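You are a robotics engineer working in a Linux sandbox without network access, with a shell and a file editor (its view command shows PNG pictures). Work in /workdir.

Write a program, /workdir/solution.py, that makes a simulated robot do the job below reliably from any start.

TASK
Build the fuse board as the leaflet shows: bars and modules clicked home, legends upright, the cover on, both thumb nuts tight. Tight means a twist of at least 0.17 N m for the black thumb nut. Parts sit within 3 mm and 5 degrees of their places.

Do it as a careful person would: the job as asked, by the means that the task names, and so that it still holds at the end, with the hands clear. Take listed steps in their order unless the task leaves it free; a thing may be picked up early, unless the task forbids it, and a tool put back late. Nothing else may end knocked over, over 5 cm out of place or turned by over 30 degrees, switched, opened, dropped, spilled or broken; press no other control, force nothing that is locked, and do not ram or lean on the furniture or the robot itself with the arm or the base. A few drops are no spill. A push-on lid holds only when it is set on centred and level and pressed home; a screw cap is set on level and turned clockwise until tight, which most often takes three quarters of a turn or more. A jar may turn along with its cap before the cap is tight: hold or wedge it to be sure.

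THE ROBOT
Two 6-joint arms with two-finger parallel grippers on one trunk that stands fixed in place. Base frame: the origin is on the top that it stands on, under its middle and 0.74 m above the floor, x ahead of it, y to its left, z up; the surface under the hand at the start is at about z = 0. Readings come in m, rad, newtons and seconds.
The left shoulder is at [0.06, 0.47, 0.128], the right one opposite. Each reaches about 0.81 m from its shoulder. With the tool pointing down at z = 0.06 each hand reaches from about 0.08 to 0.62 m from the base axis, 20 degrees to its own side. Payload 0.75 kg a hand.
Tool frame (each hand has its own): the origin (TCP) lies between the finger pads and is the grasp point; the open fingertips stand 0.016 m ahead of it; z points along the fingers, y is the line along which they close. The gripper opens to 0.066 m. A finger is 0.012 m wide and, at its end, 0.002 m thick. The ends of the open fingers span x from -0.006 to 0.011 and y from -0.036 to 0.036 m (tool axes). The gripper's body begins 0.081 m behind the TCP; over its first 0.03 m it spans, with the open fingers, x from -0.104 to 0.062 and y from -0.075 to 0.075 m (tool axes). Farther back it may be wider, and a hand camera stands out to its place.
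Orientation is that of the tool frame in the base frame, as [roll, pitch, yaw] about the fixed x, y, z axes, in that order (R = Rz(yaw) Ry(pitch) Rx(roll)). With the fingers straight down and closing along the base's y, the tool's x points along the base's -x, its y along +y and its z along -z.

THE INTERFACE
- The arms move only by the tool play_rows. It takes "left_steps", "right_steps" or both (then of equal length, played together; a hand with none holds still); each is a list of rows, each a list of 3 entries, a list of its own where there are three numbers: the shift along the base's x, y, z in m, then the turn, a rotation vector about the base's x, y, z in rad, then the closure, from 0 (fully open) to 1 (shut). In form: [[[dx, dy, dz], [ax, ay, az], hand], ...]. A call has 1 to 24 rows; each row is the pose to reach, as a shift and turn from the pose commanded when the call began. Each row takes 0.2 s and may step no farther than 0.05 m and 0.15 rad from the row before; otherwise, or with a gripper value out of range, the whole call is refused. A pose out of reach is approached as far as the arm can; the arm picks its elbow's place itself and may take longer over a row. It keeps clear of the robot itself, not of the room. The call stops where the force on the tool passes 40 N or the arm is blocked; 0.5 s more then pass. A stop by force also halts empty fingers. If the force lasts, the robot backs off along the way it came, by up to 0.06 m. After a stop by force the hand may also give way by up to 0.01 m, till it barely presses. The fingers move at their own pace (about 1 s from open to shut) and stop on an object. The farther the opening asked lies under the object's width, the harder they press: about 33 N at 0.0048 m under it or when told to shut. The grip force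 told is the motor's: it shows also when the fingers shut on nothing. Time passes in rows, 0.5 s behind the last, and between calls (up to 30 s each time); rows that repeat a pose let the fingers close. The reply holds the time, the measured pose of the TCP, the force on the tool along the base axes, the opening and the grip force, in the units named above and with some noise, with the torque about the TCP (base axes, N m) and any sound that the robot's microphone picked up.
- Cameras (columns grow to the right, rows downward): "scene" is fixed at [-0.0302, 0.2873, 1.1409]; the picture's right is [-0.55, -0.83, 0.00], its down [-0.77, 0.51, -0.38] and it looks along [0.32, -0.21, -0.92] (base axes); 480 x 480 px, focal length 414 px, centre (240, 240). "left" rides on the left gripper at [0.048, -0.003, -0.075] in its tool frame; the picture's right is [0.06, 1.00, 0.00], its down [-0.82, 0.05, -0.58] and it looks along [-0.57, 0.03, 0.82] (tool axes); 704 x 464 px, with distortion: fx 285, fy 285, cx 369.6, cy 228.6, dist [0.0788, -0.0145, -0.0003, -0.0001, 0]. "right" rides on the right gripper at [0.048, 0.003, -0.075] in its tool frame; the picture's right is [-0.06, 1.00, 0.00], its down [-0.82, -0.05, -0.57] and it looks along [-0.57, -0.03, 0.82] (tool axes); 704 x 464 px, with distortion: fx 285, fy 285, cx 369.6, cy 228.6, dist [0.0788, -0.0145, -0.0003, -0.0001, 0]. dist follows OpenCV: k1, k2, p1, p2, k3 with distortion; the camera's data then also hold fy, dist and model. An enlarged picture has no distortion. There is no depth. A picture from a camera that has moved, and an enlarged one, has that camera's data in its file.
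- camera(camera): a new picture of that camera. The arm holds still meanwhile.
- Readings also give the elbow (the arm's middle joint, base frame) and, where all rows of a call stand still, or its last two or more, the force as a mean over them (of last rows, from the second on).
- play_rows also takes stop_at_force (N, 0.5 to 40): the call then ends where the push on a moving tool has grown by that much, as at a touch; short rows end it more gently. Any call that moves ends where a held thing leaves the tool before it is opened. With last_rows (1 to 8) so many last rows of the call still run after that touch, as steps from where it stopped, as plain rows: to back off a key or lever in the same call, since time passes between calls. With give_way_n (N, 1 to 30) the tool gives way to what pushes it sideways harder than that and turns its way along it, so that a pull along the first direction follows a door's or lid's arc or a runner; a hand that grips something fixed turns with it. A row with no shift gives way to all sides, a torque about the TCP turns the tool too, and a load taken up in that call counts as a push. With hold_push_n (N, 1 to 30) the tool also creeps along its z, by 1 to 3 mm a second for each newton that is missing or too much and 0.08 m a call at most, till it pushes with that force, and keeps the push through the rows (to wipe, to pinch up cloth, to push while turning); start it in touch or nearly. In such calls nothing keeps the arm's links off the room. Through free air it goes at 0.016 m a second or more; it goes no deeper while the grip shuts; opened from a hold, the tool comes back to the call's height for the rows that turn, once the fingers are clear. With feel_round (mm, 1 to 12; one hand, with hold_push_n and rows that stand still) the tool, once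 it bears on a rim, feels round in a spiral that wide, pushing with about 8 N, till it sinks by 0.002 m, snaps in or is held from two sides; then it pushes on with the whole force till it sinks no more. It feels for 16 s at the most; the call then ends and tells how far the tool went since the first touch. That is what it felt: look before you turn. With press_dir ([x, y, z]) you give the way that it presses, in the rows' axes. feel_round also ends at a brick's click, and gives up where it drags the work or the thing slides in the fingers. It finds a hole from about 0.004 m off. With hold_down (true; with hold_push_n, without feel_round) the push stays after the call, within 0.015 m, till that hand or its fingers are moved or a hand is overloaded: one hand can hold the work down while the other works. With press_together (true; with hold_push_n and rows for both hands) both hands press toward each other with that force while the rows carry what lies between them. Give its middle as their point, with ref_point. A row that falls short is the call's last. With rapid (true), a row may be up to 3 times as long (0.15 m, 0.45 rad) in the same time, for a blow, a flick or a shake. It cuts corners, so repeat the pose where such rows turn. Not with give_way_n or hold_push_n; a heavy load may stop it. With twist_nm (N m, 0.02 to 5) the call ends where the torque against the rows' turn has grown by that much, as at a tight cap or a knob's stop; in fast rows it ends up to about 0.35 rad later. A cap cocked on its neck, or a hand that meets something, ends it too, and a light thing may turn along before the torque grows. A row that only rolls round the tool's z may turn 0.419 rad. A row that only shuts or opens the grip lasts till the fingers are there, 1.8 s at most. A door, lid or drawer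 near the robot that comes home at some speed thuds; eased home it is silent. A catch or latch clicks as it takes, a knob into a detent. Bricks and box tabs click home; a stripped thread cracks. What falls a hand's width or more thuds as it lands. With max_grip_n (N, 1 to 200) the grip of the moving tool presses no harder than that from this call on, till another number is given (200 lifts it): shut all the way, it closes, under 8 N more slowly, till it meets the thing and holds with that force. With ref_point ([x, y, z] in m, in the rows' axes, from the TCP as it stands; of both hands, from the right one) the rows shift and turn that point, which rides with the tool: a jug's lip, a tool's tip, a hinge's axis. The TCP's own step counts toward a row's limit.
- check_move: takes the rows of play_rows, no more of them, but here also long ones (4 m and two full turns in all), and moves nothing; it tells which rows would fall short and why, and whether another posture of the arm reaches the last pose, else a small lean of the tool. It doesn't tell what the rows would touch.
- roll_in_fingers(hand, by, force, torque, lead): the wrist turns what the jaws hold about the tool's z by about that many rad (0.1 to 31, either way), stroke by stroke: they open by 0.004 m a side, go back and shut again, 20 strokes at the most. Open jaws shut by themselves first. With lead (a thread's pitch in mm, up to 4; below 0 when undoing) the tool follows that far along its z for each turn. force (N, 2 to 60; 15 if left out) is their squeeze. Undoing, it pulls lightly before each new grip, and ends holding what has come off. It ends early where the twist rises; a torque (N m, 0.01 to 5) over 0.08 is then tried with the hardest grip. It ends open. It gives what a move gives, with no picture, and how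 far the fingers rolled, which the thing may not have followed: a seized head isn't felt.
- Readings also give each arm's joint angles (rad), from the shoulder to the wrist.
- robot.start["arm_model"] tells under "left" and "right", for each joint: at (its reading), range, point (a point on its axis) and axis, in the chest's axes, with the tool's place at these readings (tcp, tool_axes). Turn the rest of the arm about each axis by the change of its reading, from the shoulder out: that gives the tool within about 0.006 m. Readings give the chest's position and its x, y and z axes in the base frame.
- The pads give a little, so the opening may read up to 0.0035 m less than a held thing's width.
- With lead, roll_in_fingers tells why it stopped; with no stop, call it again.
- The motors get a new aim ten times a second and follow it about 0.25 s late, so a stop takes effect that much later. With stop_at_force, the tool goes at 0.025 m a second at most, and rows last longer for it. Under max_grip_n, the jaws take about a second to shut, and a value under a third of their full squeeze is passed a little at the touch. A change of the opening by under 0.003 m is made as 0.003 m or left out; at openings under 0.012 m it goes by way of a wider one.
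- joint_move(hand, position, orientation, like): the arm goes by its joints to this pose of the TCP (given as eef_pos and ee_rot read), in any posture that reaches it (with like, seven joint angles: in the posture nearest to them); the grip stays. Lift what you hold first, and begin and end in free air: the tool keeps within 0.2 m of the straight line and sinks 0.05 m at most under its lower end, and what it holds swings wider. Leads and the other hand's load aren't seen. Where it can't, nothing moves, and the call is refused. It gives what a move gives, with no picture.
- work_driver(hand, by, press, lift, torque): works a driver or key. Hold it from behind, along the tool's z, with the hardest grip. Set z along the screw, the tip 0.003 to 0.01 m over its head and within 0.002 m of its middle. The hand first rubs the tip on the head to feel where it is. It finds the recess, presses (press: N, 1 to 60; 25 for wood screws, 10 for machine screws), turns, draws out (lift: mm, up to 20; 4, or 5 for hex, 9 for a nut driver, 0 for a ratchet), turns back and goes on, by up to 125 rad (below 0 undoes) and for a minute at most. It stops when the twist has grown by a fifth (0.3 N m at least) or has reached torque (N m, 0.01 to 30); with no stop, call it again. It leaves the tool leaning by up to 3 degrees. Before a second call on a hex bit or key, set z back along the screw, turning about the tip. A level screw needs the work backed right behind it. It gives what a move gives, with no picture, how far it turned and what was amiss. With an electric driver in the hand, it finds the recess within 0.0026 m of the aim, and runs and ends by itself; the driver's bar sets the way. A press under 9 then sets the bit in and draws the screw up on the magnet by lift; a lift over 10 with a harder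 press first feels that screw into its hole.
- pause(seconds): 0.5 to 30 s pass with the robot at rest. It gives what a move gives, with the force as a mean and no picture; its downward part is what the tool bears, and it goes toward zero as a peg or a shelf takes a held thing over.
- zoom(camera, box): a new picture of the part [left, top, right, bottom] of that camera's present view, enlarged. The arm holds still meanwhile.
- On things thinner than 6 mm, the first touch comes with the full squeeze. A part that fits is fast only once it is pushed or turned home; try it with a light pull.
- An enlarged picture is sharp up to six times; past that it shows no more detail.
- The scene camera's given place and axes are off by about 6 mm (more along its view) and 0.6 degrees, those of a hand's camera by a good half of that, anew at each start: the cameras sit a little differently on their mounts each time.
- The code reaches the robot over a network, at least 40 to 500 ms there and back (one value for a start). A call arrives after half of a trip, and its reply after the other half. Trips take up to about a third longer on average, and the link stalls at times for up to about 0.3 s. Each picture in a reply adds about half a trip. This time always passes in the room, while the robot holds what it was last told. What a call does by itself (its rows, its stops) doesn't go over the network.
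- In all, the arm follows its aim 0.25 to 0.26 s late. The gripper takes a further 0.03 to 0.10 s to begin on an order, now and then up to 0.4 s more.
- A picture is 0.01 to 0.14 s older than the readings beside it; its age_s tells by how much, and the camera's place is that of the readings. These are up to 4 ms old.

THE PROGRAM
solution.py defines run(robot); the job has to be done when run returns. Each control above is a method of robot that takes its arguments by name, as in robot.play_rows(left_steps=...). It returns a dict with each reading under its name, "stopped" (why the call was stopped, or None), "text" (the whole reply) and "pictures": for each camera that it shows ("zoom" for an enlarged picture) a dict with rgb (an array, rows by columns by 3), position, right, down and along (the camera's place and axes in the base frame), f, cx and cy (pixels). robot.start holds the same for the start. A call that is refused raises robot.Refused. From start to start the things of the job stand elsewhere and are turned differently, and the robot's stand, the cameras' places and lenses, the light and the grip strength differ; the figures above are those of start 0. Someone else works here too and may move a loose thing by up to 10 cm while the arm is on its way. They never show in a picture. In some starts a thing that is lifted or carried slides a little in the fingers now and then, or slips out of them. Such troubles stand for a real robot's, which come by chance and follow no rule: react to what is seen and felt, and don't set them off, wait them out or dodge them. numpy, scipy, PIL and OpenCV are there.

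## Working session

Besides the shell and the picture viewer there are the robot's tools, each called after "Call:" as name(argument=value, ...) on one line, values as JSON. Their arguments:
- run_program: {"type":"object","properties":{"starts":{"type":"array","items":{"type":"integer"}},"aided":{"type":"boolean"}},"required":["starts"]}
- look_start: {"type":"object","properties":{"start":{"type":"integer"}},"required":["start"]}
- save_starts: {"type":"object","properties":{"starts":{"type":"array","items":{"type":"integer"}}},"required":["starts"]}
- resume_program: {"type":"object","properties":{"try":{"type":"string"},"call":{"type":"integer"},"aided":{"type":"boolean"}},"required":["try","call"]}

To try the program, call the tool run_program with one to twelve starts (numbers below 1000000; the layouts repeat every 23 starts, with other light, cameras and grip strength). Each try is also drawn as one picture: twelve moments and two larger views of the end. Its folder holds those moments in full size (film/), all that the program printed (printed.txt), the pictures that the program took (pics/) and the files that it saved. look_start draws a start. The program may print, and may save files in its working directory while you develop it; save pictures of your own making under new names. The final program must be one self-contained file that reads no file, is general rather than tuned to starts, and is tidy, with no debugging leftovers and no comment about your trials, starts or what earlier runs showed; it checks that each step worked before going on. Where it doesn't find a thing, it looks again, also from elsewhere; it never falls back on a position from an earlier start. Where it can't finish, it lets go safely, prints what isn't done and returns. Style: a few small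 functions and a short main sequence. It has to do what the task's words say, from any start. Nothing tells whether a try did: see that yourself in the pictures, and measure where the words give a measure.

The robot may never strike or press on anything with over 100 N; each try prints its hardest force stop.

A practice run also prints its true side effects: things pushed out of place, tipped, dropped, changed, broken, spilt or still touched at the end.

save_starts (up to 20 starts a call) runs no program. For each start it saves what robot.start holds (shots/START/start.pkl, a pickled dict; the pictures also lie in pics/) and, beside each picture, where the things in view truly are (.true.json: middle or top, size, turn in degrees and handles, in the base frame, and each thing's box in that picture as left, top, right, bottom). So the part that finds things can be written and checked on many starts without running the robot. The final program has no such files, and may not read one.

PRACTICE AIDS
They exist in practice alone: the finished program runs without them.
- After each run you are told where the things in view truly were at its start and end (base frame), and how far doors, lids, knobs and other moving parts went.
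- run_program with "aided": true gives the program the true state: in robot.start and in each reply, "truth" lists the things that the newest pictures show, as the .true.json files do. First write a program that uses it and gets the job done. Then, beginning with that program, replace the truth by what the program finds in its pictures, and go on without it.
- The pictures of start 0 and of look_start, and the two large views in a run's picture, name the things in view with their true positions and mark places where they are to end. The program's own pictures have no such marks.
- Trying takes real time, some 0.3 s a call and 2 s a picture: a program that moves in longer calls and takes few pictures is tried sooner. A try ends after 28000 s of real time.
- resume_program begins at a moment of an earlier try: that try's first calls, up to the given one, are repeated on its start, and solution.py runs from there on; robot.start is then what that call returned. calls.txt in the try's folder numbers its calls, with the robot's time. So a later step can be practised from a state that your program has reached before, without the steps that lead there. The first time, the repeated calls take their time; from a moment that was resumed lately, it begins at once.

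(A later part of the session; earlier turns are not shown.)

```bash
cd /workdir && cat src/d_vision.py src/e_arm.py
```

```text
# ---------------------------------------------------------------- vision

class View:
    """A picture without distortion, with the pose T of its camera."""

    def __init__(self, picture):
        rgb, self.f = picture["rgb"], picture["f"]
        self.centre = np.array([picture["cx"], picture["cy"]]) - .5
        self.free = np.ones(rgb.shape[:2], np.uint8)
        self.free[:2] = self.free[-2:] = self.free[:, :2] = self.free[:, -2:] = 0
        self.rgb, self.image = rgb, cv2.GaussianBlur(rgb.astype(np.float32), (0, 0), .7) + 14
        axes = np.array([picture["right"], picture["down"], picture["along"]]).T
        self.T = pose(picture["position"], Rotation.from_matrix(axes).as_matrix())

    def pixels(self, in_camera):
        return in_camera[..., :2] / np.maximum(in_camera[..., 2:], 1e-3) * self.f + self.centre

    def project(self, points):
        return self.pixels(apply(inv(self.T), points))

    def rays(self, uv):
        rays = np.c_[(uv - self.centre) / self.f, np.ones(len(uv))] @ self.T[:3, :3].T
        return rays / np.linalg.norm(rays, axis=1, keepdims=True)

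    def sees(self, uv):
        u, v = np.clip(uv.round(), 0, np.array(self.free.shape[::-1]) - 1).astype(int).T
        return self.free[v, u].T > 0

    def colours(self, uv):
        uv = uv.astype(np.float32)
        return cv2.remap(self.image, uv[..., 0], uv[..., 1], cv2.INTER_LINEAR, borderMode=cv2.BORDER_REPLICATE)

    def hide(self, hulls):
        """Masks the convex hulls of these sets of points, given in the camera's frame."""
        for points in hulls:
            ahead, behind = points[points[:, 2] > 3 * MM], points[points[:, 2] <= 3 * MM]
            cuts = [a + (b - a) * (a[2] - 3 * MM) / (a[2] - b[2]) for a in ahead for b in behind]
            if len(ahead):
                corners = self.pixels(np.vstack([ahead, *cuts])).clip(-3e4, 3e4)
                cv2.fillConvexPoly(self.free, cv2.convexHull(corners.astype(np.int32)), 0)


def cast(origin, rays, things):
    """Distance, paint and index of what each ray meets first among things, a list of (shape, pose)."""
    far, paint, index = np.full(len(rays), np.inf), np.full(len(rays), PAINT["unknown"]), np.full(len(rays), -1)
    for k, (shape, T) in enumerate(things):
        to = apply(T, shape.middle) - origin
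        near = np.flatnonzero(to @ to - np.maximum(rays @ to, 0) ** 2 < shape.radius ** 2)
        if len(near):
            t, p = shape.cast(apply(inv(T), origin), rays[near] @ T[:3, :3])
            first = t < far[near]
            far[near[first]], paint[near[first]], index[near[first]] = t[first], p[first], k
    return far, paint, index


def outline(view, things, others, most=700):
    """The edge points of things that the view shows: place, pixel, normal, length and the expected contrast."""
    eye, rows = view.T[:3, 3], []
    for shape, T in things:
        P, t, n1, n2 = apply(T, shape.edges[:, :3]), *(shape.edges[:, k:k + 3] @ T[:3, :3].T for k in (3, 6, 9))
        front1, front2 = ((P - eye) * n1).sum(1) < 0, ((P - eye) * n2).sum(1) < 0
        shown = np.where((n1 * n2).sum(1) > shape.crease, front1 != front2, front1 | front2)
        shown &= ((P - eye) @ view.T[:3, 2] > .02) & view.sees(view.project(P))
        rows.append(np.c_[P, t, np.arange(len(P))][shown])
    rows = np.vstack(rows)
    stride = max(1, len(rows) / most)
    P, t, ids = np.split(rows[np.arange(0, len(rows) - .5, stride).astype(int)], [3, 6], axis=1)
    uv = view.project(P)
    along = view.project(P + t / 2) - view.project(P - t / 2)
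    length = np.linalg.norm(along, axis=1) + 1e-9
    normal = along[:, ::-1] * [-1, 1] / length[:, None]
    far, paint, _ = cast(eye, view.rays(np.vstack([uv, uv - 1.5 * normal, uv + 1.5 * normal])), things + others)
    keep = far[:len(P)] > np.linalg.norm(P - eye, axis=1) - .6 * MM
    _, before, after = paint.reshape(3, -1)
    contrast = TINTS[after] - TINTS[before]
    contrast[np.maximum(before, after) >= PAINT["steel"]] = 0
    return [a[keep] for a in (P, uv, normal, length, contrast, length * stride, ids[:, 0].astype(int))]


def edge_peaks(view, uv, normal, length, contrast, reach):
    """Strength and offset of the fitting edges met along each normal, in cells of half a pixel."""
    offsets = np.arange(-2 * reach - 2, 2 * reach + 3) / 2
    along = normal[:, ::-1] * [1, -1] * np.minimum(length, 12)[:, None]
    line = uv[:, None] + normal[:, None] * offsets[:, None]
    profile = sum(view.colours(line + a * along[:, None]) for a in (-.33, 0, .33))
    level = gaussian_filter1d(profile, 8, axis=1)[:, 1:-1]
    change = (profile[:, 2:] - profile[:, :-2]) / level @ TO_TINT
    size, expected = np.linalg.norm(change, axis=2), np.linalg.norm(contrast, axis=1, keepdims=True)
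    agree = np.einsum("nkc,nc->nk", change, contrast) / (size * expected + 1e-9)
    sure = np.clip(expected / .2 - 1, 0, 1)
    strength = size ** 2 / (size ** 2 + (.035 + .05 * expected) ** 2) * (sure * agree.clip(0) ** 3 + (1 - sure) * .5)
    rise = np.linalg.norm(profile[:, 2:] - profile[:, :-2], axis=2)
    a, b, c = rise[:, :-2], rise[:, 1:-1], rise[:, 2:]
    peaks = strength[:, 1:-1] * ((b >= a) & (b > c)) * view.sees(line[:, 2:-2])
    return peaks, offsets[2:-2] + np.clip((a - c) / np.minimum(a - 2 * b + c, -1e-6), -1, 1) / 4, .5 + sure[:, 0] / 2


def gather(views, things, others, pivot, cov):
    """Edge evidence for things in all views, and how each edge point moves as the things move about the pivot."""
    found = [(view, *outline(view, things, others)) for view in views]
    found = [f for f in found if len(f[1])]
    if not found:
        return None
    J = []
    for view, P, uv, normal, *_ in found:
        C = apply(inv(view.T), P)
        g = np.c_[normal, -(normal * C[:, :2]).sum(1) / C[:, 2]] * view.f / C[:, 2:] @ view.T[:3, :3].T
        J.append(np.c_[g, np.cross(P - pivot, g)])
    J = np.vstack(J)
    scatter = np.percentile(np.sqrt(((J @ cov) * J).sum(1)), 80)
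    reach = int(np.clip(2.5 * scatter + 4, 4, 60))
    peaks, offsets, trust = map(np.concatenate, zip(*(edge_peaks(f[0], *f[2:6], reach) for f in found)))
    weight = np.concatenate([np.minimum(f[6], 20) for f in found]) * trust / 20
    return J, peaks, offsets, weight, scatter


def best_step(J, peaks, offsets, weight, scatter, doubt, mean, cov):
    """The step that lays the edge points on the picture's edges: many guesses, sharpened and thinned out in turn."""
    prior, rows, middle = np.linalg.inv(cov), np.arange(len(J)), peaks.shape[1] // 2
    guesses = np.random.default_rng(0).normal(size=(int(min(40 * scatter ** 2, 3000)), 6)) @ np.linalg.cholesky(doubt).T
    steps, pairs = np.vstack([np.zeros(6), guesses]), (J[:, :, None] * J[:, None]).reshape(-1, 36)
    for blur, keep in ((4, 100), (2.5, 40), (1.5, 16), (.9, 6), (.6, 3)):
        if blur > max(scatter, .9):
            continue
        near, pull = (gaussian_filter1d(a, 2 * blur, axis=1, mode="constant") * 5 * blur for a in (peaks, peaks * offsets))
        near[:, 0] = near[:, -1] = 0
        for k in range(6):
            cells = np.clip(np.rint(2 * steps @ J.T) + middle, 0, 2 * middle).astype(int)
            support = near[rows, cells]
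            w = weight * support / (support + .3)
            score = np.log1p(support / .3) @ weight - ((steps - mean) @ prior * (steps - mean)).sum(1) / 2
            order = np.argsort(-score)[:keep]
            steps, cells, support, w, score = (a[order] for a in (steps, cells, support, w, score))
            information = (w @ pairs).reshape(-1, 6, 6) / (.6 * blur) ** 2 + prior
            if k < 5:
                aim = (w * pull[rows, cells] / (support + 1e-6)) @ J / (.6 * blur) ** 2 + prior @ mean
                steps = np.linalg.solve(information, aim[..., None])[..., 0]
    return steps[0], np.linalg.inv(information[0]), w[0].sum() / weight.sum()


def fit(views, things, others, T, cov, rounds=3):
    """Moves frame T, and the things with it, onto the views' edges. Gives its pose, covariance and the share matched."""
    now, doubt, share = T, cov, 0
    for k in range(rounds):
        doubt = 4 * doubt + cov / 30 ** k if k else cov
        evidence = gather(views, [(s, now @ inv(T) @ P) for s, P in things], others, now[:3, 3], doubt)
        if evidence is None:
            return T, cov, 0
        step, doubt, share = best_step(*evidence, doubt, gap(now, T), cov)
        now = moved(now, step)
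    return now, doubt, share


# ---------------------------------------------------------------- arms

UPPER_ARM, FOREARM, HAND, REACH = np.array([.05955, 0, .3]), .3, .1997, .59
LOWEST, HIGHEST = np.array([-2, -1.7, .15, -2.95, .3, -2.98]), np.array([2, 1.17, 3, 2.95, 2.12, 2.98])
STIFFNESS = np.array([300, 300, 300, 100, 100, 100])
ENCODER_STEP = 1.53e-3
ARM_ERRORS = np.r_[[.035] * 6, .002, .002, [2 * MM] * 3, [.5 * DEG] * 3, .03, .03, .004, .06, [.6 * MM] * 3, [.15 * DEG] * 3]


class Setback(Exception):
    """Something did not go as planned; the step can be tried anew."""


def links(q):
    """Poses of the upper arm, the forearm and the tool, from the shoulder."""
    upper = rot(Z * q[0]) @ rot(Y * q[1])
    fore = upper @ rot(Y * (q[2] - np.pi / 2))
    tool = fore @ rot(X * q[3]) @ rot(Y * q[4]) @ rot(X * q[5]) @ rot(Y * np.pi / 2)
    elbow = upper @ UPPER_ARM
    return pose(R=upper), pose(elbow, fore), pose(elbow + FOREARM * fore[:, 0] + HAND * tool[:, 2], tool)


def joints_for(T):
    """Joint angles for a tool pose given from the shoulder, and how far out the wrist is."""
    wrist, upper = T[:3, 3] - HAND * T[:3, 2], np.linalg.norm(UPPER_ARM)
    out, span = np.hypot(*wrist[:2]), np.linalg.norm(wrist)
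    swing = np.arctan2(wrist[1], wrist[0])
    rise = np.arctan2(wrist[2], out) + np.arccos(min(1, (upper ** 2 + span ** 2 - FOREARM ** 2) / (2 * upper * span)))
    lift = np.arctan2(UPPER_ARM[2], UPPER_ARM[0]) - rise
    dip = np.arctan2(upper * np.sin(rise) - wrist[2], out - upper * np.cos(rise))
    W = (rot(Z * swing) @ rot(Y * dip)).T @ T[:3, :3] @ rot(-Y * np.pi / 2)
    return np.array([swing, lift, dip - lift + np.pi / 2, np.arctan2(W[1, 0], -W[2, 0]),
                     np.arccos(np.clip(W[0, 0], -1, 1)), np.arctan2(W[0, 1], W[0, 2])]), span


def slope(function, x):
    """How the pose function(x) moves with each entry of x."""
    return np.array([gap(function(x), function(x + d)) for d in 1e-4 * np.eye(len(x))]).T / 1e-4


def weight_torque(q):
    """The torques that carry the arm's own weight."""
    dip = q[1] + q[2] - np.pi / 2
    s4, c4, s5, c5 = np.sin(q[3]), np.cos(q[3]), np.sin(q[4]), np.cos(q[4])
    elbow = -3.9 * np.cos(dip) - .7 * (np.cos(dip) * c5 - np.sin(dip) * c4 * s5)
    shoulder = elbow - 22.3 * (rot(Y * q[1]) @ UPPER_ARM)[0]
    return np.array([0, shoulder, elbow, .7 * np.cos(dip) * s4 * s5, .7 * (np.sin(dip) * s5 - np.cos(dip) * c4 * c5), 0])


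def lead(q, way):
    """By how much the command must lie ahead of joints that move this way, against sag and friction."""
    load = weight_torque(q)
    friction = np.array([2.5, 1.2 + 1.96 * abs(load[1]), 10.4, 4.5, 4.5, 4.5])
    return (load * [0, 2.2, 2.45, 20, 20, 0] + way * friction) * 1e-3


class Arm:
    """One arm: its readings, its commands and what is known of its errors."""

    def __init__(self, robot, side):
        self.robot, self.side = robot, side
        self.signs = np.array([-1, 1, 1, -1, 1, -1]) if side == "left" else np.ones(6)
        self.shoulder = pose([.06, .47 if side == "left" else -.47, .128])
        self.read(robot.start)
        self.eye = View(robot.start["pictures"][side])
        self.aim, self.synced, self.way, self.bias = self.q, False, np.ones(6, int), np.zeros((3, 6))
        self.closure, self.held, self.grip = 0., None, None
        self.given_mount = inv(self.told(self.q)) @ self.eye.T
        self.forget()

    def forget(self):
        self.error, self.doubt = np.zeros(len(ARM_ERRORS)), np.diag(ARM_ERRORS ** 2)
        self.mount, self.mount_doubt, self.last_seen = self.given_mount, spread(3, .01), self.tool()

    def read(self, reply):
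        self.q = np.delete(reply[self.side + "_joint angles"], 2) * self.signs
        self.opening, self.force = reply[self.side + "_grip_width"], np.array(reply[self.side + "_contact_force"])
        self.reply = reply

    def told(self, q):
        return self.shoulder @ links(q)[2]

    def frames(self, q, error):
        """True poses of the base and of the tool on its flange, and the true joints' offsets."""
        in_hand = error[8:14] + error[18:]
        base = pose(error[14:17], rot(Z * error[17]))
        return base, pose(in_hand[:3], rot(in_hand[3:])), error[:6] + np.r_[0, error[6:8], 0, 0, 0] * weight_torque(q)

    def tool(self, q=None, error=None):
        """Where the tool truly is at these joint readings."""
        q = self.q if q is None else q
        base, in_hand, offsets = self.frames(q, self.error if error is None else error)
        return base @ self.told(q + offsets) @ in_hand

    def solve(self, T, margin=0):
        """The joint readings that put the tool at T, or None where they come within the margin of their limits."""
        base, in_hand, _ = self.frames(self.q, self.error)
        q, span = joints_for(inv(base @ self.shoulder) @ T @ inv(in_hand))
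        q = q - self.frames(q, self.error)[2]
        return q if span < REACH - margin / 8 and (q > LOWEST + margin).all() and (q < HIGHEST - margin).all() else None

    def expect(self):
        """Doubt in the tool's pose; what was learnt at the last look fades with the way gone since."""
        fade = np.ones(len(self.error))
        fade[18:] = .7 * np.exp(-apart(self.last_seen, self.tool()) @ [10, 3])
        self.error, self.last_seen = self.error * fade, self.tool()
        self.doubt = self.doubt * np.outer(fade, fade) + np.diag((1 - fade ** 2) * ARM_ERRORS ** 2)
        J = slope(lambda error: self.tool(error=error), self.error)
        return J @ self.doubt @ J.T

    def learn(self, T, doubt):
        """Takes in that the tool was seen to be at T."""
        for _ in range(2):
            J = slope(lambda error: self.tool(error=error), self.error)
            expected = J @ self.doubt @ J.T
            gain = self.doubt @ J.T @ np.linalg.inv(expected)
            self.error = self.error + gain @ gap(self.tool(), T)
        self.doubt = self.doubt + gain @ (doubt - expected) @ gain.T

    def call(self, control, **arguments):
        try:
            self.read(getattr(self.robot, control)(**arguments))
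        except self.robot.Refused as refusal:
            raise Setback(f"refused: {refusal}")
        CALL(self, control, arguments)
        if self.reply["stopped"]:
            self.synced = False
            self.aim = self.q + lead(self.q, 0)
        return self.reply

    def play(self, aims, **options):
        """Commands these joint angles, one a row; longer steps are split. Gives the sounds heard."""
        rows, heard = [], ""
        for a, b in zip([self.aim, *aims], aims):
            n = int(max(apart(self.told(a), self.told(b)) / [.046, .138])) + 1
            rows += [a + (b - a) * (k + 1) / n for k in range(n)]
        for some in np.array_split(rows, -(-len(rows) // 21)):
            steps = [gap(self.told(self.aim), self.told(q)) for q in some]
            self.aim = some[-1]
            rows = {self.side + "_steps": [[s[:3].tolist(), s[3:].tolist(), self.closure] for s in steps]}
            heard += str(self.call("play_rows", **rows, **options).get("heard", ""))
            if self.reply["stopped"]:
                break
        return heard

    def follow(self, path, **options):
        """Goes through these joint readings, leading each joint by its sag and friction."""
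        aims, last, moved_joints = [self.aim], self.q, np.zeros(6, bool)
        for q in path:
            moving = abs(q - last) > .6 * ENCODER_STEP
            self.way = np.where(moving, np.sign(q - last), self.way).astype(int)
            aims.append(np.where(moving, q + lead(q, self.way) + self.bias[self.way, range(6)], aims[-1]))
            last, moved_joints = np.where(moving, q, last), moved_joints | moving
        return self.play(aims[1:], **options), moved_joints

    def move(self, path, settle=0):
        """Follows a path through free air and learns the joints' friction from where they come to rest."""
        for _ in range(settle + 1):
            moved_joints = self.follow(path)[1]
            if self.reply["stopped"]:
                raise Setback(f"{self.side} arm stopped: {self.reply['stopped']}")
            cells = self.way[moved_joints], np.flatnonzero(moved_joints)
            self.bias[cells] = (self.aim - self.q - lead(self.q, self.way)).clip(-.02, .02)[moved_joints]
            path = path[-1:]
            if abs(self.q - path[0]).max() < 1.2 * ENCODER_STEP:
                break

    def line(self, T, step=.01):
        """Joint readings along the straight way to the tool pose T."""
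        here = self.tool()
        n = int(max(apart(here, T) / [step, 5 * step])) + 1
        path = [self.solve(moved(here, gap(here, T) * (k + 1) / n)) for k in range(n)]
        if any(q is None for q in path):
            raise Setback(f"{self.side} arm cannot go straight there")
        return path

    def run_up(self, T, toward):
        """Comes to the tool pose T with every joint moving as it will on the further way in this direction."""
        goal, before = self.line(T)[-1], self.line(shifted(T, -.004 * toward))
        way = np.where(goal > before[-1], 1, -1)
        start = goal - way * np.maximum(abs(goal - before[-1]), 2.5 * ENCODER_STEP)
        self.move([*before[:-1], start, start, (start + goal) / 2, goal, goal])

    def sync(self):
        """Gives the arm a known command again."""
        if not self.synced:
            aim = self.q + lead(self.q, 0)
            T = self.told(aim)
            self.call("joint_move", hand=self.side, position=T[:3, 3].tolist(),
                      orientation=Rotation.from_matrix(T[:3, :3]).as_euler("xyz").tolist())
            self.aim, self.synced = aim, True

    def push(self, T, newtons):
        """Presses down toward the tool pose T with about this force and no pull sideways. Gives the sounds heard."""
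        q = self.line(T)[-1]
        full = q + lead(q, self.way) - slope(self.told, q)[2] * newtons / STIFFNESS
        heard = self.play([self.aim + (full - self.aim) * min(k / 6, 1) for k in range(1, 9)])
        self.relax()
        return heard

    def relax(self):
        self.sync()
        self.play([self.q + lead(self.q, 0)])

    def open_to(self, opening, **options):
        self.closure = float(np.clip(1 - opening / .066, 0, 1))
        self.play([self.aim], **options)
```

```bash
cd /workdir && cat src/f_bench.py src/g_find.py
```

```text
# ---------------------------------------------------------------- the bench, and ways through it

MAT_TOP, CRUISE = .009, .105


class Bench:
    """Both arms, the box and the parts that have been found."""

    def __init__(self, robot):
        self.arms, self.box, self.parts = [Arm(robot, "left"), Arm(robot, "right")], None, []
        self.lost_at = None

    def other(self, arm):
        return self.arms[arm is self.arms[0]]

    def things(self, but=()):
        """Shape and pose of all that rests on the bench."""
        fixed = [] if self.box is None else [(shape, self.box) for shape in (BOX, MAT, TABLE, LEAFLET)]
        but = [*but, *(arm.held for arm in self.arms)]
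        return fixed + [(part.kind.shape, part.T) for part in self.parts if part not in but]


def hand(T, opening):
    return [(fingers(round(opening / MM), .6), T), (PALM, T)]


def load(arm, T):
    return [(arm.held.kind.shape, T @ inv(arm.grip))] if arm.held else []


def limbs(arm, q):
    base = arm.frames(q, arm.error)[0] @ arm.shoulder
    return [(shape, base @ T) for shape, T in zip(ARM_LINKS, links(q))]


def body(arm, q):
    """Shape and pose of the hand, of what it holds and of the arm's links."""
    T = arm.tool(q)
    return hand(T, arm.opening) + load(arm, T) + limbs(arm, q)


def trunk(arm):
    return [(TRUNK, arm.frames(arm.q, arm.error)[0])]


def clearance(some, others, enough=.02):
    """The narrowest gap between two lists of things; wider gaps than enough are not measured."""
    for (a, A), (b, B) in itertools.product(some, others):
        T = inv(B) @ A
        middle, half = apply(T, a.middle), abs(T[:3, :3]) @ (a.high - a.low) / 2
        if (abs(middle - b.middle) < half + (b.high - b.low) / 2 + enough).all():
            for shape, points in ((b, apply(T, a.frame)), (a, apply(inv(T), b.frame))):
                points = points[(abs(points - shape.middle) < (shape.high - shape.low) / 2 + max(enough, 0)).all(1)]
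                enough = shape.outside(points).min(initial=enough)
    return enough


def lowest(things):
    return min(apply(T, shape.frame)[:, 2].min() for shape, T in things)


def between(arm, stops, shift, turn):
    """Joint readings from stop to stop, so close that the tool moves by about this shift or turn."""
    path = []
    for a, b in zip(stops, stops[1:]):
        poses = [arm.told(a + (b - a) * t) for t in np.linspace(0, 1, 9)]
        n = int(8 * max(max(apart(A, B) / [shift, turn]) for A, B in zip(poses, poses[1:]))) + 1
        path += [a + (b - a) * (k + 1) / n for k in range(n)]
    return path


def route(bench, arm, start, goal):
    """Stops of a free way from start to goal: wide of everything, and high up except near its ends."""
    obstacles = bench.things() + body(bench.other(arm), bench.other(arm).q)
    ends = [arm.tool(q) for q in (start, goal)]
    heights = np.array([lowest(body(arm, q)[:-2]) for q in (start, goal)])

    def room(q):
        things = body(arm, q)
        return min(clearance(things, obstacles), clearance(things[:-2], trunk(arm)))

    def free(q, climb):
        ways = np.array([apart(T, arm.tool(q)) @ [1, .05] for T in ends])
        return (lowest(body(arm, q)[:-2]) > min(CRUISE, *(heights + climb * ways)) - 3 * MM
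                and room(q) > min(.015, *(rooms + .08 * ways - 1.5 * MM)))

    rooms, rng = np.array([room(start), room(goal)]), np.random.default_rng(0)
    for attempt in range(150):
        vias = []
        for T, height in zip(ends, heights) if attempt else ():
            wild = min(attempt - 1, 30) / 30
            shift = Z * max(0, CRUISE + .015 - height) + wild * rng.uniform([-.12, -.12, -.03], [.06, .12, .1])
            vias.append(arm.solve(moved(T, np.r_[shift, wild * rng.normal(0, .2, 3)])))
        if all(q is not None for q in vias):
            path = between(arm, [start, *vias, goal], .015, .08)
            if all(free(path[k], .7 * (attempt < 100)) for k in rng.permutation(len(path))):
                return [start, *vias, goal]
    raise Setback(f"no free way for the {arm.side} arm")


def travel(bench, arm, goal, settle=0):
    arm.sync()
    path = between(arm, route(bench, arm, arm.q, goal), .04, .12)
    arm.move(path + path[-1:], settle)


def park(bench, arm):
    """Takes the arm out of the other's way."""
    goal = arm.solve(pose([.28, .92 * arm.shoulder[1, 3], .3], rot(Y * np.pi)))
    if abs(goal - arm.q).max() > .1:
        travel(bench, arm, goal)


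# ---------------------------------------------------------------- finding things

TOLERANCE = [.14, .04, .021] + np.linalg.norm(TINTS[:, 1:], axis=1, keepdims=True) * [0, .16, .13]
CELL = 4 * MM


class Part:
    def __init__(self, kind, T):
        self.kind, self.T, self.seated, self.misses = kind, T, False, 0


def misfit(tints, shade):
    """How far each tint is from each paint, in any light between full and its shade."""
    d = abs(tints[:, None] - np.float32(shade[:, None, None] / 2 * X + TINTS))
    d[..., 0] = np.maximum(d[..., 0] - .3 - abs(shade[:, None]) / 2, 0)
    return ((d / np.float32(TOLERANCE)) ** 2).sum(-1)


class Sight:
    """A view at half size, as evidence: what each pixel looks like, and how well the known things explain it."""

    def __init__(self, view, things):
        self.view, self.free, self.pixel = view, view.free[:-1:2, ::2] > 0, view.T[2, 3] / view.f * 2
        self.size, self.free = np.array(self.free.shape[::-1]), self.free.ravel()
        uv = np.mgrid[:self.size[1], :self.size[0]][::-1].reshape(2, -1).T * 2 + .5
        image = cv2.resize(view.image[:2 * self.size[1]], self.size, interpolation=cv2.INTER_AREA)
        self.rays, tints = view.rays(uv), (np.log(image.reshape(-1, 3) - 6) @ TO_TINT).astype(np.float32)
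        ground = view.T[:3, 3] + self.rays * (view.T[2, 3] - .02) / np.maximum(-self.rays[:, 2:], .01)
        self.free &= (abs(ground[:, :2] - [.35, .03]) < [.33, .56]).all(1)
        self.far, self.paint, _ = cast(view.T[:3, 3], self.rays, things)
        tints -= self.white(tints)
        self.match = 1 / (1 + (misfit(tints, self.shade(tints)) / 5) ** 2)
        self.match[:, PAINT["unknown"]] = self.match[:, PAINT["mat"]:PAINT["wood"] + 1].max(1)
        self.add([])

    def add(self, things):
        far, paint, _ = cast(self.view.T[:3, 3], self.rays, things)
        self.paint, self.far = np.where(far < self.far, paint, self.paint), np.minimum(far, self.far)
        self.explained = self.match[np.arange(len(self.paint)), self.paint]

    def worth(self, shape, T):
        """The area that a thing at this pose would explain anew."""
        far, paint, _ = cast(self.view.T[:3, 3], self.rays, [(shape, T)])
        cells = np.flatnonzero(self.free & (far < self.far + 3 * MM))
        return (self.match[cells, paint[cells]] - self.explained[cells]).sum()

    def hints(self, kind, size):
        """How much each pixel hints at the middle of an unknown patch of the kind's colour; wide patches count for less."""
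        hint = (self.match[:, kind.key] - self.explained).clip(0) ** 2 * self.free
        middle, around = (self.blur(hint, k * size) for k in (1, 5))
        return middle ** 3 * self.pixel ** 2 / (around + .01)

    def blur(self, values, size):
        return cv2.blur(values.reshape(self.size[::-1]), (int(size / self.pixel) + 1,) * 2).ravel()

    def shade(self, tints):
        """How much darker than they should be the box, the mat and the table are around each pixel."""
        off = tints - TINTS[self.paint]
        weight = self.free * (self.paint < 3) / (1 + ((off / TOLERANCE[self.paint])[:, 1:] ** 2).sum(1) / 4) ** 2
        return self.blur(weight * off[:, 0], .04) / (self.blur(weight, .04) + .03)

    def white(self, tints):
        """The tint of white here: that which makes most of the view white, mat or wood, best where it should be."""
        some = np.random.default_rng(0).choice(len(tints), 500, p=(self.free + 1e-6) / (self.free + 1e-6).sum())
        tints, paint = tints[some], self.paint[some]
        guesses = np.vstack([(tints[:120, None] - TINTS[:3]).reshape(-1, 3), [4.8, .1, .03]]).astype(np.float32)
        guesses = guesses[(abs(guesses[:, 1:] - [.1, .03]) < [.3, .08]).all(1)]
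        d = (((tints - guesses[:, None])[:, :, None] - TINTS[:3]) ** 2 / (TOLERANCE[:3] + [.15, 0, 0]) ** 2).sum(-1)
        votes = (np.where(np.arange(3) == paint[:, None], 1, .5) / (1 + d / 2)).max(2).sum(1)
        return guesses[np.argsort(-votes)[:5]].mean(0)


def likeness(sights, kind, poses, count):
    """For each pose: the area that a part there would explain anew, and the share of it that has the right colour."""
    shape = kind.shape
    P, normals, paint, area = surface(shape, count)
    sums, classes = np.zeros((4, len(poses), 2)), np.c_[np.ones(len(P)), paint == kind.key].astype(np.float32)
    for sight in sights:
        view = sight.view
        T = (inv(view.T) @ poses).astype(np.float32)
        uv = view.pixels(T[:, :3, :3] @ shape.middle + T[:, :3, 3])
        margin = view.f * shape.radius / np.maximum(T[:, 2, 3:], .01)
        near = np.flatnonzero((abs(uv - sight.size) < sight.size + margin).all(1))
        C = (T[near, :3, :3] @ P.T.astype(np.float32) + T[near, :3, 3:]).transpose(0, 2, 1)
        u, v = np.clip(view.pixels(C) / 2 + .25, 0, sight.size - 1).astype(int).transpose(2, 0, 1)
        cells, far = v * sight.size[0] + u, np.linalg.norm(C, axis=2)
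        eyes = -np.einsum("nij,ni->nj", T[near, :3, :3], T[near, :3, 3])
        facing = np.maximum(eyes @ normals.T - (P * normals).sum(1), 0) / far
        shown = facing * (sight.free[cells] & (sight.far[cells] > far - 3 * MM))
        sums[:, near] += np.array([shown * sight.match[cells, paint], shown * sight.explained[cells], shown,
                                   shown / (facing.sum(1, keepdims=True) + 1e-9)]) @ classes
    match, explained, seen, views = sums
    right = match / (seen + 1e-6)
    return (match - explained)[:, 0] * area / (views[:, 0] + .7) * right[:, 1], right.min(1)


def height_map(things):
    """The height of the highest thing over each cell of the bench, with its walls drawn in by a cell."""
    xy, eye = np.mgrid[0:.7:CELL, -.7:.7:CELL].transpose(1, 2, 0), np.array([.35, 0, 60])
    rays = np.c_[xy.reshape(-1, 2), np.zeros(xy[..., 0].size)] - eye
    rays /= np.linalg.norm(rays, axis=1, keepdims=True)
    heights = (eye[2] + cast(eye, rays, things)[0] * rays[:, 2]).clip(0).reshape(xy.shape[:2])
    return cv2.erode(heights, np.ones((2, 2)))


def grounded(poses, shape, heights):
    """The poses, raised or lowered till the shape rests on the height map."""
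    P = (poses[:, :3, :3] @ surface(shape, 200)[0].T + poses[:, :3, 3:]).transpose(1, 0, 2)
    i, j = (np.clip((P[k] + .7 * k) / CELL + .5, 0, heights.shape[k] - 1).astype(int) for k in (0, 1))
    poses[:, 2, 3] += (heights[i, j] - P[2]).max(1)
    return poses


def guesses(sights, kind, rests, heights, rng, count=8000):
    """Resting poses that lay the kind's telling colour on patches of that colour which nothing explains."""
    P, _, paint, _ = surface(kind.shape, 1000)
    P = P[paint == kind.key]
    hints = np.cumsum(np.concatenate([sight.hints(kind, 2 * np.median(P.std(0))) for sight in sights]))
    pixels = np.searchsorted(hints, rng.uniform(0, hints[-1], count))
    rays = np.vstack([s.rays for s in sights])[pixels]
    eyes = np.repeat([s.view.T[:3, 3] for s in sights], [len(s.rays) for s in sights], axis=0)[pixels]
    poses = np.tile(np.eye(4), (count, 1, 1))
    poses[:, :3, :3] = Rotation.from_rotvec(rng.uniform(0, 2 * np.pi, (count, 1)) * Z).as_matrix() @ rng.choice(rests, count)
    marks = P.mean(0) + (rng.choice(P, count) - P.mean(0)) * rng.random((count, 1))
    marks = np.einsum("nij,nj->ni", poses[:, :3, :3], marks)
    z = MAT_TOP + marks[:, 2] - (poses[:, 2, :3] @ kind.shape.frame[::5].T).min(1)
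    poses[:, :3, 3] = eyes + rays * ((z - eyes[:, 2]) / rays[:, 2].clip(max=-.2))[:, None] - marks
    return grounded(poses, kind.shape, heights)


def distinct(poses, scores, shape, most):
    """Indices of the best poses that differ from each other."""
    middles, scores, kept = poses[:, :3, :3] @ shape.middle + poses[:, :3, 3], scores.copy(), []
    while len(kept) < most and scores.max() > 0:
        k = scores.argmax()
        far = np.linalg.norm(middles - middles[k], axis=1) / shape.radius
        alike = abs((poses[:, :3, :3] * poses[k, :3, :3]).sum(1)).min(1) > .9
        scores *= np.where(far > 1, 1, np.where(alike & (far < .3), 0, .82))
        kept.append(k)
    return kept


def candidates(sights, kind, rests, heights, rng):
    """Likely poses of a kind, by colour alone: many guesses, the best of them bettered step by step."""
    shape, poses = kind.shape, guesses(sights, kind, rests, heights, rng)
    scores = likeness(sights, kind, poses, 200)[0]
    for most, size in ((120, 1), (90, .8), (60, .6), (40, .4), (30, .3), (24, .2)):
        kept = distinct(poses, scores, shape, most)
        if not kept:
            return []
        poses = np.repeat(poses[kept], 1200 // most, axis=0)
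        steps = rng.normal(0, size, (len(poses), 6)) * np.r_[[shape.radius / 7] * 3, .2, .2, .2]
        steps[(rng.random(len(poses)) < .7) | (shape.radius > .1), 3:5] = 0
        steps[::1200 // most] = 0
        middles = poses[:, :3, :3] @ shape.middle + poses[:, :3, 3]
        poses[:, :3, :3] = Rotation.from_rotvec(steps[:, 3:]).as_matrix() @ poses[:, :3, :3]
        poses[:, :3, 3] = middles + steps[:, :3] - poses[:, :3, :3] @ shape.middle
        scores = likeness(sights, kind, grounded(poses, shape, heights), 300)[0] * usual(kind, poses)
    return list(poses[distinct(poses, scores, shape, 8 + 4 * len(kind.seats))])


def usual(kind, poses):
    """Less than 1 for poses that lean, or that the kind does not like to rest in."""
    up = poses[..., 2, :3]
    return (1 - .4 * np.arccos(abs(up).max(-1).clip(0, 1))) * np.where((up @ np.array(kind.rests)[:, 2].T).max(-1) > .7, 1, .7)


def variants(kind):
    """Moves that leave a part looking much the same: half turns within its bounds, and slides along it."""
    shape, axes = kind.shape, (0 * Z, Y, X, Z)[:4 if kind.folds == 1 else 2]
    turns = [pose(shape.middle, rot(axis * np.pi)) @ pose(-shape.middle) for axis in axes]
    return turns + [pose(way * .1 * X * (shape.high - shape.low)) for way in (-1, 1)]


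def fit_part(views, shape, T, others, cov):
    """The pose of one thing by its edges, and the share of them that is matched."""
    middle = pose(apply(T, shape.middle))
    found, _, share = fit(views, [(shape, T)], others, middle, cov)
    return found @ inv(middle) @ T, share


def best_sights(sights, shape, T, most=3):
    """The sights that show the thing largest."""
    P = apply(T, shape.frame[::7])
    size = np.array([v.sees(v.project(P)).mean() ** 2 * v.f / np.linalg.norm(v.T[:3, 3] - P.mean(0))
                     for v in (sight.view for sight in sights)])
    return [sights[k] for k in np.argsort(-size)[:most] if size[k] > 0]


def confirm(sights, kind, T, others):
    """Fits a guessed pose by its edges, and takes the variant of it that looks best; gives the share matched too."""
    sights, shape = best_sights(sights, kind.shape, T), kind.shape
    for _ in range(2):
        T, share = fit_part([sight.view for sight in sights], shape, T, others, spread(2 + shape.radius / MM / 30, 6))
        poses = np.array([T @ move for move in variants(kind)])
        best = np.argmax([sum(sight.worth(shape, P) for sight in sights) for P in poses] * usual(kind, poses)) if share > .2 else 0
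        T = poses[best]
        if best == 0:
            break
    return T, share


def choose(sights, pool, things, wanted):
    """Takes from a pool of (kind, pose) those that hold up, the most deserving first."""
    queue = [[np.inf, kind, T, None] for kind, T in pool]
    while queue:
        entry = queue.pop(np.argmax([entry[0] for entry in queue]))
        merit, kind, T, share = entry
        gain, right = np.ravel(likeness(sights, kind, T[None], 2000))
        if kind not in wanted or right < .5 or gain < .05 * np.sort(kind.shape.high - kind.shape.low)[1:].prod():
            continue
        now = gain * usual(kind, T) * (share or .6) ** 2
        if now < .9 * merit:
            queue.append([now, kind, T, share])
        elif share is None:
            T, share = confirm(sights, kind, T, things)
            FOUND(kind.name, T, share, gain, right)
            queue += [[np.inf, kind, T, share]] * int(share > .22)
        else:
            FOUND("=> " + kind.name, T, share, gain, right)
            wanted.remove(kind)
            things.append((kind.shape, T))
            for sight in sights:
                sight.add(things[-1:])
            yield Part(kind, T)


def discover(views, things, wanted):
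    """Looks in the views for these kinds (one entry a part), beside the known things. Gives the parts found."""
    sights, found, rng = [Sight(view, things) for view in views], [], np.random.default_rng(len(things))
    things, wanted = list(things), list(wanted)
    for turn, colours in enumerate(("white", "red yellow purple blue green orange", "shell grey black", None, None)):
        kinds = [kind for kind in dict.fromkeys(wanted) if not colours or kind.key in map(PAINT.get, colours.split())]
        heights, pool = height_map(things) if kinds else None, []
        for kind in kinds:
            rests = kind.rests + (ON_X + ON_Y + UPSIDE_DOWN) * int(turn == 4 and kind.shape.radius < .08)
            pool += [(kind, T) for T in candidates(sights, kind, rests, heights, rng)]
        found += choose(sights, pool, things, wanted)
    return found
```

```bash
cd /workdir && cat src/h_look.py src/i_plan.py
```

```text
# ---------------------------------------------------------------- looking

SIGHT_LINE = rot(-Y * 13 * DEG)


def snap(arm, points=None):
    """An enlarged picture of the points, or of all the space before the fingers; its pose is in the tool frame."""
    size = np.array(arm.eye.free.shape[::-1])
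    uv = np.array([[150, 0], [590, 0]]) if points is None else arm.eye.pixels(apply(inv(arm.tool() @ arm.mount), points))
    low, high = uv.min(0).clip(0, size), uv.max(0).clip(0, size)
    half = size / 2 * np.clip(max((high - low + 40) / size), .3, .75)
    middle = np.clip((low + high) / 2, half, size - half)
    view = View(arm.robot.zoom(camera=arm.side, box=np.r_[middle - half, middle + half].astype(int).tolist())["pictures"]["zoom"])
    view.T = arm.mount
    return view


def place_view(bench, arm, view):
    """Gives the view its pose on the bench, and masks the robot in it."""
    other, view.T = bench.other(arm), arm.tool() @ arm.mount
    robot = [(fingers(round(arm.opening / MM), 1.2), arm.tool()), *hand(other.tool(), other.opening),
             *limbs(other, other.q), *trunk(arm)]
    view.hide(apply(inv(view.T) @ T, corners) for shape, T in robot for corners in shape.corners)
    return view


def calibrate(bench, arm, view):
    """Corrects the view's pose, and the arm's errors, by where the box is seen; gives the share of it that matched."""
    doubt, (box, *others) = arm.expect(), bench.things()
    others += [thing for a in bench.arms for thing in load(a, a.tool())]
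    if outline(place_view(bench, arm, view), [box], others)[5].sum() < 800:
        return 0
    T = arm.tool()
    found, doubt, share = fit([view], [box], others, T, doubt)
    LOG("cal", arm.side, share, gap(found, T) / U)
    if share > .3:
        arm.learn(T @ inv(found) @ T, doubt)
        view.T = arm.tool() @ arm.mount
    return share


def look(bench, arm, points=None):
    view = snap(arm, points)
    calibrate(bench, arm, view)
    return view


def find_camera(arm, view):
    """Puts the camera where the open fingertips in its picture say that it sits on the hand."""
    T, doubt, share = fit([view], [(FINGERTIPS, np.eye(4))], [], np.eye(4), arm.mount_doubt, rounds=4)
    LOG("mount", share, T[:3, 3] / MM)
    if share > .25:
        arm.mount, arm.mount_doubt = inv(T) @ arm.mount, doubt + spread(.2, .01)


def viewpoint(bench, arm, point, distance, slant=(0, 0), rolls=range(-180, 180, 20)):
    """Joint readings at which the camera sees the point from this far, slanted from above as near as it can be."""
    found, toward = [], (arm.shoulder[:3, 3] - point) * [1, 1, 0]
    for lean, roll in itertools.product((0, .15, .3, .5, .8), rolls):
        back = np.r_[slant, 1] + lean * toward / np.linalg.norm(toward)
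        back /= np.linalg.norm(back)
        R = rot(np.cross(Z, back) / np.sinc(np.arccos(back[2]) / np.pi)) @ rot(Z * roll * DEG) @ rot(Y * np.pi) @ SIGHT_LINE.T
        q = arm.solve(pose(point + distance * back - R @ arm.mount[:3, 3], R))
        if q is not None:
            found.append((6 * lean + abs(q - arm.q).max(), q))
    for _, q in sorted(found, key=lambda f: f[0]):
        things = body(arm, q)
        if min(clearance(things, bench.things()), clearance(things[:-2], trunk(arm))) > .019:
            return q
    raise Setback(f"the {arm.side} arm finds no place to look from")


def look_from(bench, arm, *where):
    travel(bench, arm, viewpoint(bench, arm, *where))
    return snap(arm)


def align(bench, arm, point):
    """Seeks the box about this point, and calibrates the arm and its camera against it. Tells whether that held up."""
    arm.forget()
    view, side = look_from(bench, arm, point, .38, (0, 0), (-15, 0, 15)), np.sign(arm.shoulder[1, 3])
    find_camera(arm, view)
    boxes = [part.T for part in discover([place_view(bench, arm, view)], [], [BOX_KIND, COVER_KIND]) if part.kind is BOX_KIND]
    if not boxes:
        return False
    if bench.box is None:
        bench.box = pose([*boxes[0][:2, 3], MAT_TOP], rot(Z * np.arctan2(*boxes[0][1::-1, 0])))
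    arm.learn(bench.box @ inv(boxes[0]) @ arm.tool(), spread(2, .5))
    calibrate(bench, arm, view)
    for slant, roll in (((-.3, .3 * side), -90), ((.1, .3 * side), -150), ((-.4, 0), 30)):
        view = look_from(bench, arm, bench.box[:3, 3], .24, slant, side * roll + np.array([-20, 0, 20]))
        find_camera(arm, view)
        SHOW("align", view, bench, calibrate(bench, arm, view))
        if calibrate(bench, arm, view) < .38:
            return False
    return True


def find_box(bench):
    """Calibrates both arms against the box, and centres the bench's frame on the robot."""
    for arm in bench.arms:
        park(bench, bench.other(arm))
        for x, y in ((.32, .03), (.3, -.06), (.3, .12), (.25, 0), (.38, 0)):
            if arm is bench.arms[0]:
                bench.box = None
            if align(bench, arm, np.array([x, y, 0])):
                break
        else:
            raise Setback("the box is not found")
        if arm is bench.arms[0]:
            arm.error[16], height = 0, arm.error[16]
            bench.box = inv(arm.frames(arm.q, arm.error)[0]) @ bench.box
            arm.error[14:18] = 0, 0, height, 0


def search(bench, views):
    """Adds the missing parts that these views show."""
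    missing = [kind for kind in KINDS for _ in range(len(kind.seats) - sum(part.kind is kind for part in bench.parts))]
    bench.parts += discover(views, bench.things(), missing)
    SHOW("search", views, bench)


def survey(bench, slant=(0, 0)):
    """Looks over the whole bench for the missing parts."""
    views = []
    for arm in bench.arms[::-1]:
        park(bench, bench.other(arm))
        for x, y in ((.47, .1), (.32, .12), (.17, .14), (.17, .33), (.32, .38), (.47, .38)):
            views.append(look_from(bench, arm, np.array([x, y * np.sign(arm.shoulder[1, 3]), .02]), .36, slant, (-15, 0, 15)))
            calibrate(bench, arm, views[-1])
    search(bench, views)


def nearest_arm(bench, point):
    arm = bench.arms[int(point[1] < 0)]
    park(bench, bench.other(arm))
    return arm


def search_about(bench, point):
    """Looks from three sides for the missing parts near a point."""
    arm, views = nearest_arm(bench, point), []
    for slant in ((-.3, 0), (.1, .3), (.1, -.3)):
        views.append(look_from(bench, arm, point, .3, slant))
        calibrate(bench, arm, views[-1])
    search(bench, views)


def locate(bench, kind, seat):
    """The loose part of this kind that lies best; one that is missing is sought where it was last, then all over."""
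    searches = [lambda: search_about(bench, bench.lost_at)] * (bench.lost_at is not None)
    searches += [lambda slant=slant: survey(bench, slant) for slant in ((-.15, .15), (.1, -.2))]
    if bench.lost_at is not None:
        searches.pop(0)()
        bench.lost_at = None
    while not any(part.kind is kind and not part.seated for part in bench.parts):
        if not searches:
            raise Setback(f"no {kind.name} is to be seen")
        searches.pop(0)()
    return min((part for part in bench.parts if part.kind is kind and not part.seated),
               key=lambda part: part.misses - part.T[2, 2] + apart(part.T, seat)[0])


def lose(bench, part, why):
    bench.parts.remove(part)
    bench.lost_at = apply(part.T, part.kind.shape.middle) * [1, 1, 0] + .02 * Z
    raise Setback(f"the {part.kind.name} {why}")


def levelled(shape, T):
    """The pose, made level if it nearly is."""
    up = np.round(T[2, :3])
    tilt = np.cross(T[:3, :3] @ up, Z)
    if np.linalg.norm(up) > 1 or np.linalg.norm(tilt) > 4 * DEG:
        return T
    return moved(T @ pose(shape.middle), np.r_[0, 0, 0, tilt]) @ pose(-shape.middle)


def see_part(bench, arm, part):
    """Measures a part that the hand is about to take."""
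    shape, others = part.kind.shape, bench.things([part])
    around = apply(part.T, shape.middle) + block(-1, 1, -1, 1, 0, 0) * (shape.radius + .01)
    view = look(bench, arm, around)
    sights = [Sight(view, others)]
    T, share = confirm(sights, part.kind, part.T, others)
    right = likeness(sights, part.kind, T[None], 2000)[1][0]
    SHOW("part", view, [(shape, T)], others, part.kind.name, share, right, gap(part.T, T) / U)
    if share < .22 or right < .4:
        lose(bench, part, "is not where it was")
    part.T = T


def see_load(bench, arm):
    """Measures where the hand is, and how its part lies in it."""
    part, shape = arm.held, arm.held.kind.shape
    T = arm.tool() @ inv(arm.grip)
    view = look(bench, arm)
    T = arm.tool() @ inv(arm.grip)
    for size in (1, 4):
        cov = spread([1.5 * size, .4, 1.5 * size], [1, 2.5 * size, 1], arm.tool())
        part.T, share = fit_part([view], shape, T, bench.things(), cov)
        SHOW("load", view, [(shape, part.T), (BOX, bench.box)], bench.things()[1:], part.kind.name, share, gap(inv(arm.grip), inv(arm.tool()) @ part.T) / U)
        if share > .33:
            arm.grip = inv(part.T) @ arm.tool()
            return
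    raise Setback(f"the {part.kind.name} is not seen in the hand")


# ---------------------------------------------------------------- planning

PAD = np.array([4, 0, 10]) * MM
Grasp = namedtuple("Grasp", "G width cost")
Pick = namedtuple("Pick", "arm grasp opening")


@lru_cache(None)
def grasps(kind):
    """The ways to hold a kind: the tool's pose in the part's frame, the width between the pads, and how poor it is."""
    found, pad = [], PAD * [kind is not NUT_KIND, 1, 1]
    for rank, (axis, width, points) in enumerate(kind.pinches):
        for point, angle, y in itertools.product(np.array(points) * MM, range(0, 360, 10), (axis, -axis)):
            z = rot(axis * angle * DEG) @ (X if axis[2] else Z)
            R = np.array([np.cross(y, z), y, z]).T
            G = pose(point - R @ pad, R)
            if clearance(hand(G, (width + 4) * MM), [(kind.shape, np.eye(4))], MM) > .5 * MM:
                found.append(Grasp(G, width * MM, 15 * np.linalg.norm(point - np.array(points[0]) * MM)))
    return found


def lean(T):
    """The angle by which the tool points away from straight down."""
    return np.arccos(np.clip(-T[2, 2], -1, 1))


def strain(arm, T):
    """How near to its limits the arm is at this tool pose."""
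    q = arm.solve(T, .08)
    return np.inf if q is None else .3 * (((2 * q - LOWEST - HIGHEST) / (HIGHEST - LOWEST)) ** 4).sum()


def passable(arm, poses, opening, things, margin):
    """Whether the arm can take these tool poses with its fingers this far from the things."""
    for T in poses:
        q = arm.solve(T, .08)
        if (q is None or clearance(hand(T, opening)[:1], things, margin) < margin
                or clearance([(PALM, T), *limbs(arm, q)], things, MM) < 0 or clearance([(PALM, T)], trunk(arm)) < .012):
            return False
    return True


def hovers(T, opening):
    """The high and the low pose from which the hand looks before it grasps at T."""
    low = T @ pose(-.028 * Z)
    return shifted(low, Z * max(.02, CRUISE - lowest(hand(low, opening)))), low


def pick_opening(bench, arm, part, grasp, T):
    """How wide the hand opens to take the part at pose T by this grasp, or None if it cannot."""
    box, mat, table, *things = bench.things([part])
    tool = shifted(T, -Z * clearance([(part.kind.shape, T)], [mat, table], 0)) @ grasp.G
    if not passable(arm, [tool], grasp.width + .01, [mat, table], .7 * MM):
        return None
    for more, margin in ((.018, .003), (.012, .002), (.007, .001)):
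        opening = min(.066, max(.015, grasp.width + more))
        high, low = hovers(tool, opening)
        way = [tool, tool @ pose(-.012 * Z), low, shifted(low, .02 * Z), high, shifted(tool, .015 * Z), shifted(tool, .04 * Z)]
        if passable(arm, way, opening, [box, *things], margin):
            return opening


def picks(bench, part, T, extra):
    """The ways to take the part from pose T, best first; extra(arm, grasp) is what each costs later on."""
    options = [(arm, grasp) for grasp in grasps(part.kind) if lean(T @ grasp.G) < 50 * DEG for arm in bench.arms]
    costs = [grasp.cost + lean(T @ grasp.G) + strain(arm, T @ grasp.G) for arm, grasp in options]
    costs = [cost if cost == np.inf else cost + extra(*option) for cost, option in zip(costs, options)]
    for k in np.argsort(costs)[:np.isfinite(costs).sum()]:
        opening = pick_opening(bench, options[k][0], part, options[k][1], T)
        if opening:
            yield Pick(*options[k], opening)


def over(bench, kind, target, height):
    """The part's pose at this height on its way to the target."""
    return shifted(target, bench.box[:3, :3] @ kind.way_in * height)


def release_opening(grasp):
    return max(.014, grasp.width + .005)


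def targets(arm, kind, grasp, seat):
    """The part's right poses at the seat that the grasp may serve, each with its cost, best first."""
    if lean(grasp.G) > (1 if kind is NUT_KIND else 31) * DEG:
        return []
    poses = [seat @ pose(R=rot(Z * 2 * np.pi * k / kind.folds)) for k in range(kind.folds)]
    costs = [1.5 * lean(grasp.G) + strain(arm, T @ grasp.G) for T in poses]
    return [(costs[k], poses[k]) for k in np.argsort(costs) if costs[k] < np.inf]


def insertion(bench, arm, part, grasp, seat):
    """The pose at the seat to which the arm can bring the part by this grasp, or None."""
    things = bench.things([part])
    for _, target in targets(arm, part.kind, grasp, seat):
        way = [over(bench, part.kind, target, height) @ grasp.G for height in (0, .01, .03, CRUISE - target[2, 3])]
        if all(passable(arm, way, opening, things, MM) for opening in (grasp.width - .003, release_opening(grasp))):
            return target


def directly(bench, part, T, seat):
    """A way to take the part from pose T straight to its seat, or None."""
    def later(arm, grasp):
        return min((cost for cost, _ in targets(arm, part.kind, grasp, seat)), default=np.inf)

    for pick in picks(bench, part, T, later):
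        target = insertion(bench, pick.arm, part, pick.grasp, seat)
        if target is not None:
            return pick, target


def free_spots(bench, part, most=12):
    """Points of the mat with room for the part: the roomiest, and those near it, first."""
    bare = abs(height_map(bench.things([part])) - bench.box[2, 3]) < 2 * MM
    room = cv2.distanceTransform(bare.astype(np.uint8), cv2.DIST_L2, 5).ravel() * CELL
    spots = np.c_[np.mgrid[0:.7:CELL, -.7:.7:CELL].reshape(2, -1).T, np.full(len(room), bench.box[2, 3])]
    merit = room.clip(0, max(.06, part.kind.shape.radius)) - .05 * np.linalg.norm(spots - part.T[:3, 3], axis=1)
    merit[room < min(part.kind.shape.radius, .025)] = -np.inf
    for _ in range(most):
        if merit.max() > -np.inf:
            yield spots[merit.argmax()]
            merit[np.linalg.norm(spots - spots[merit.argmax()], axis=1) < .04] = -np.inf


def resting_places(bench, arm, part, grasp, rests, spots):
    """Poses on the mat, in one of these rests, at which the arm can leave the part that it holds by this grasp."""
    shape, things = part.kind.shape, bench.things([part])
    rests = [R for R in rests if lean(pose(R=R) @ grasp.G) < 62 * DEG]
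    for R, spot in itertools.product(rests, spots):
        poses = [pose(spot - (shape.frame @ R.T)[:, 2].min() * Z, rot(Z * yaw * DEG) @ R) @ pose(R.T @ (R @ -shape.middle * [1, 1, 0]))
                 for yaw in range(0, 360, 30)]
        for T in sorted(poses, key=lambda T: strain(arm, T @ grasp.G)):
            tool = T @ grasp.G
            way = [tool, shifted(tool, .03 * Z), shifted(tool, CRUISE * Z), tool @ pose(-.03 * Z)]
            if (passable(arm, way, grasp.width + .012, things, .002)
                    and clearance([(shape, T)], things[:1] + things[3:]) > .008):
                yield T


def by_the_mat(bench, part, seat):
    """A way to set the part down so that it can then be taken straight to its seat, or None."""
    def later(arm, grasp):
        return 1.2 * lean(grasp.G) if lean(grasp.G) < 62 * DEG else np.inf

    spots = list(free_spots(bench, part))
    for pick in itertools.islice(picks(bench, part, part.T, later), 12):
        for T in itertools.islice(resting_places(bench, pick.arm, part, pick.grasp, UPRIGHT, spots), 12):
            if directly(bench, part, T, seat):
                return pick, T


def meeting(bench, part, give, take):
    """A pose in the air at which the part can pass from one hand to the other, or None."""
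    a, b = give.grasp.G[:3, 2], take.grasp.G[:3, 2]
    across, down = (v / np.linalg.norm(v) for v in (a - b, a + b))
    way = -Y * np.sign(give.arm.shoulder[1, 3])
    R = np.array([way, -Z, np.cross(way, -Z)]).T @ np.array([across, down, np.cross(across, down)])
    middle = (give.grasp.G[:3, 3] + take.grasp.G[:3, 3]) / 2
    poses = [pose([x, y, z], rot(Z * yaw) @ rot(Y * tip) @ R) @ pose(-middle)
             for x, y, z, yaw, tip in itertools.product((.25, .33), (-.04, .04), (.17, .23), (0, -.4, .4), (0, -.4, .4))]
    for T in sorted(poses, key=lambda T: sum(strain(pick.arm, T @ pick.grasp.G) for pick in (give, take))):
        if all(passable(pick.arm, [T @ pick.grasp.G @ pose(-back * Z) for back in (0, .07)], pick.opening,
                        bench.things([part]), .015) for pick in (give, take)):
            return T


def by_hands(bench, part, seat):
    """A way to pass the part to the hand that seats it, or None."""
    takes = {arm: [(grasp, target) for grasp in sorted(grasps(part.kind), key=lambda g: g.cost + 1.5 * lean(g.G))
                   for target in [insertion(bench, arm, part, grasp, seat)] if target is not None] for arm in bench.arms}
    for least in (.02, .012, .006):
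        for give in itertools.islice(picks(bench, part, part.T, lambda arm, grasp: -grasp.cost), 60):
            for grasp, target in takes[bench.other(give.arm)]:
                take = Pick(bench.other(give.arm), grasp, grasp.width + .016)
                hands = (hand(pick.grasp.G, pick.opening) for pick in (give, take))
                if -.9 < give.grasp.G[:3, 2] @ grasp.G[:3, 2] < .5 and clearance(*hands, least) >= least:
                    T = meeting(bench, part, give, take)
                    if T is not None:
                        return give, take, T, target
```

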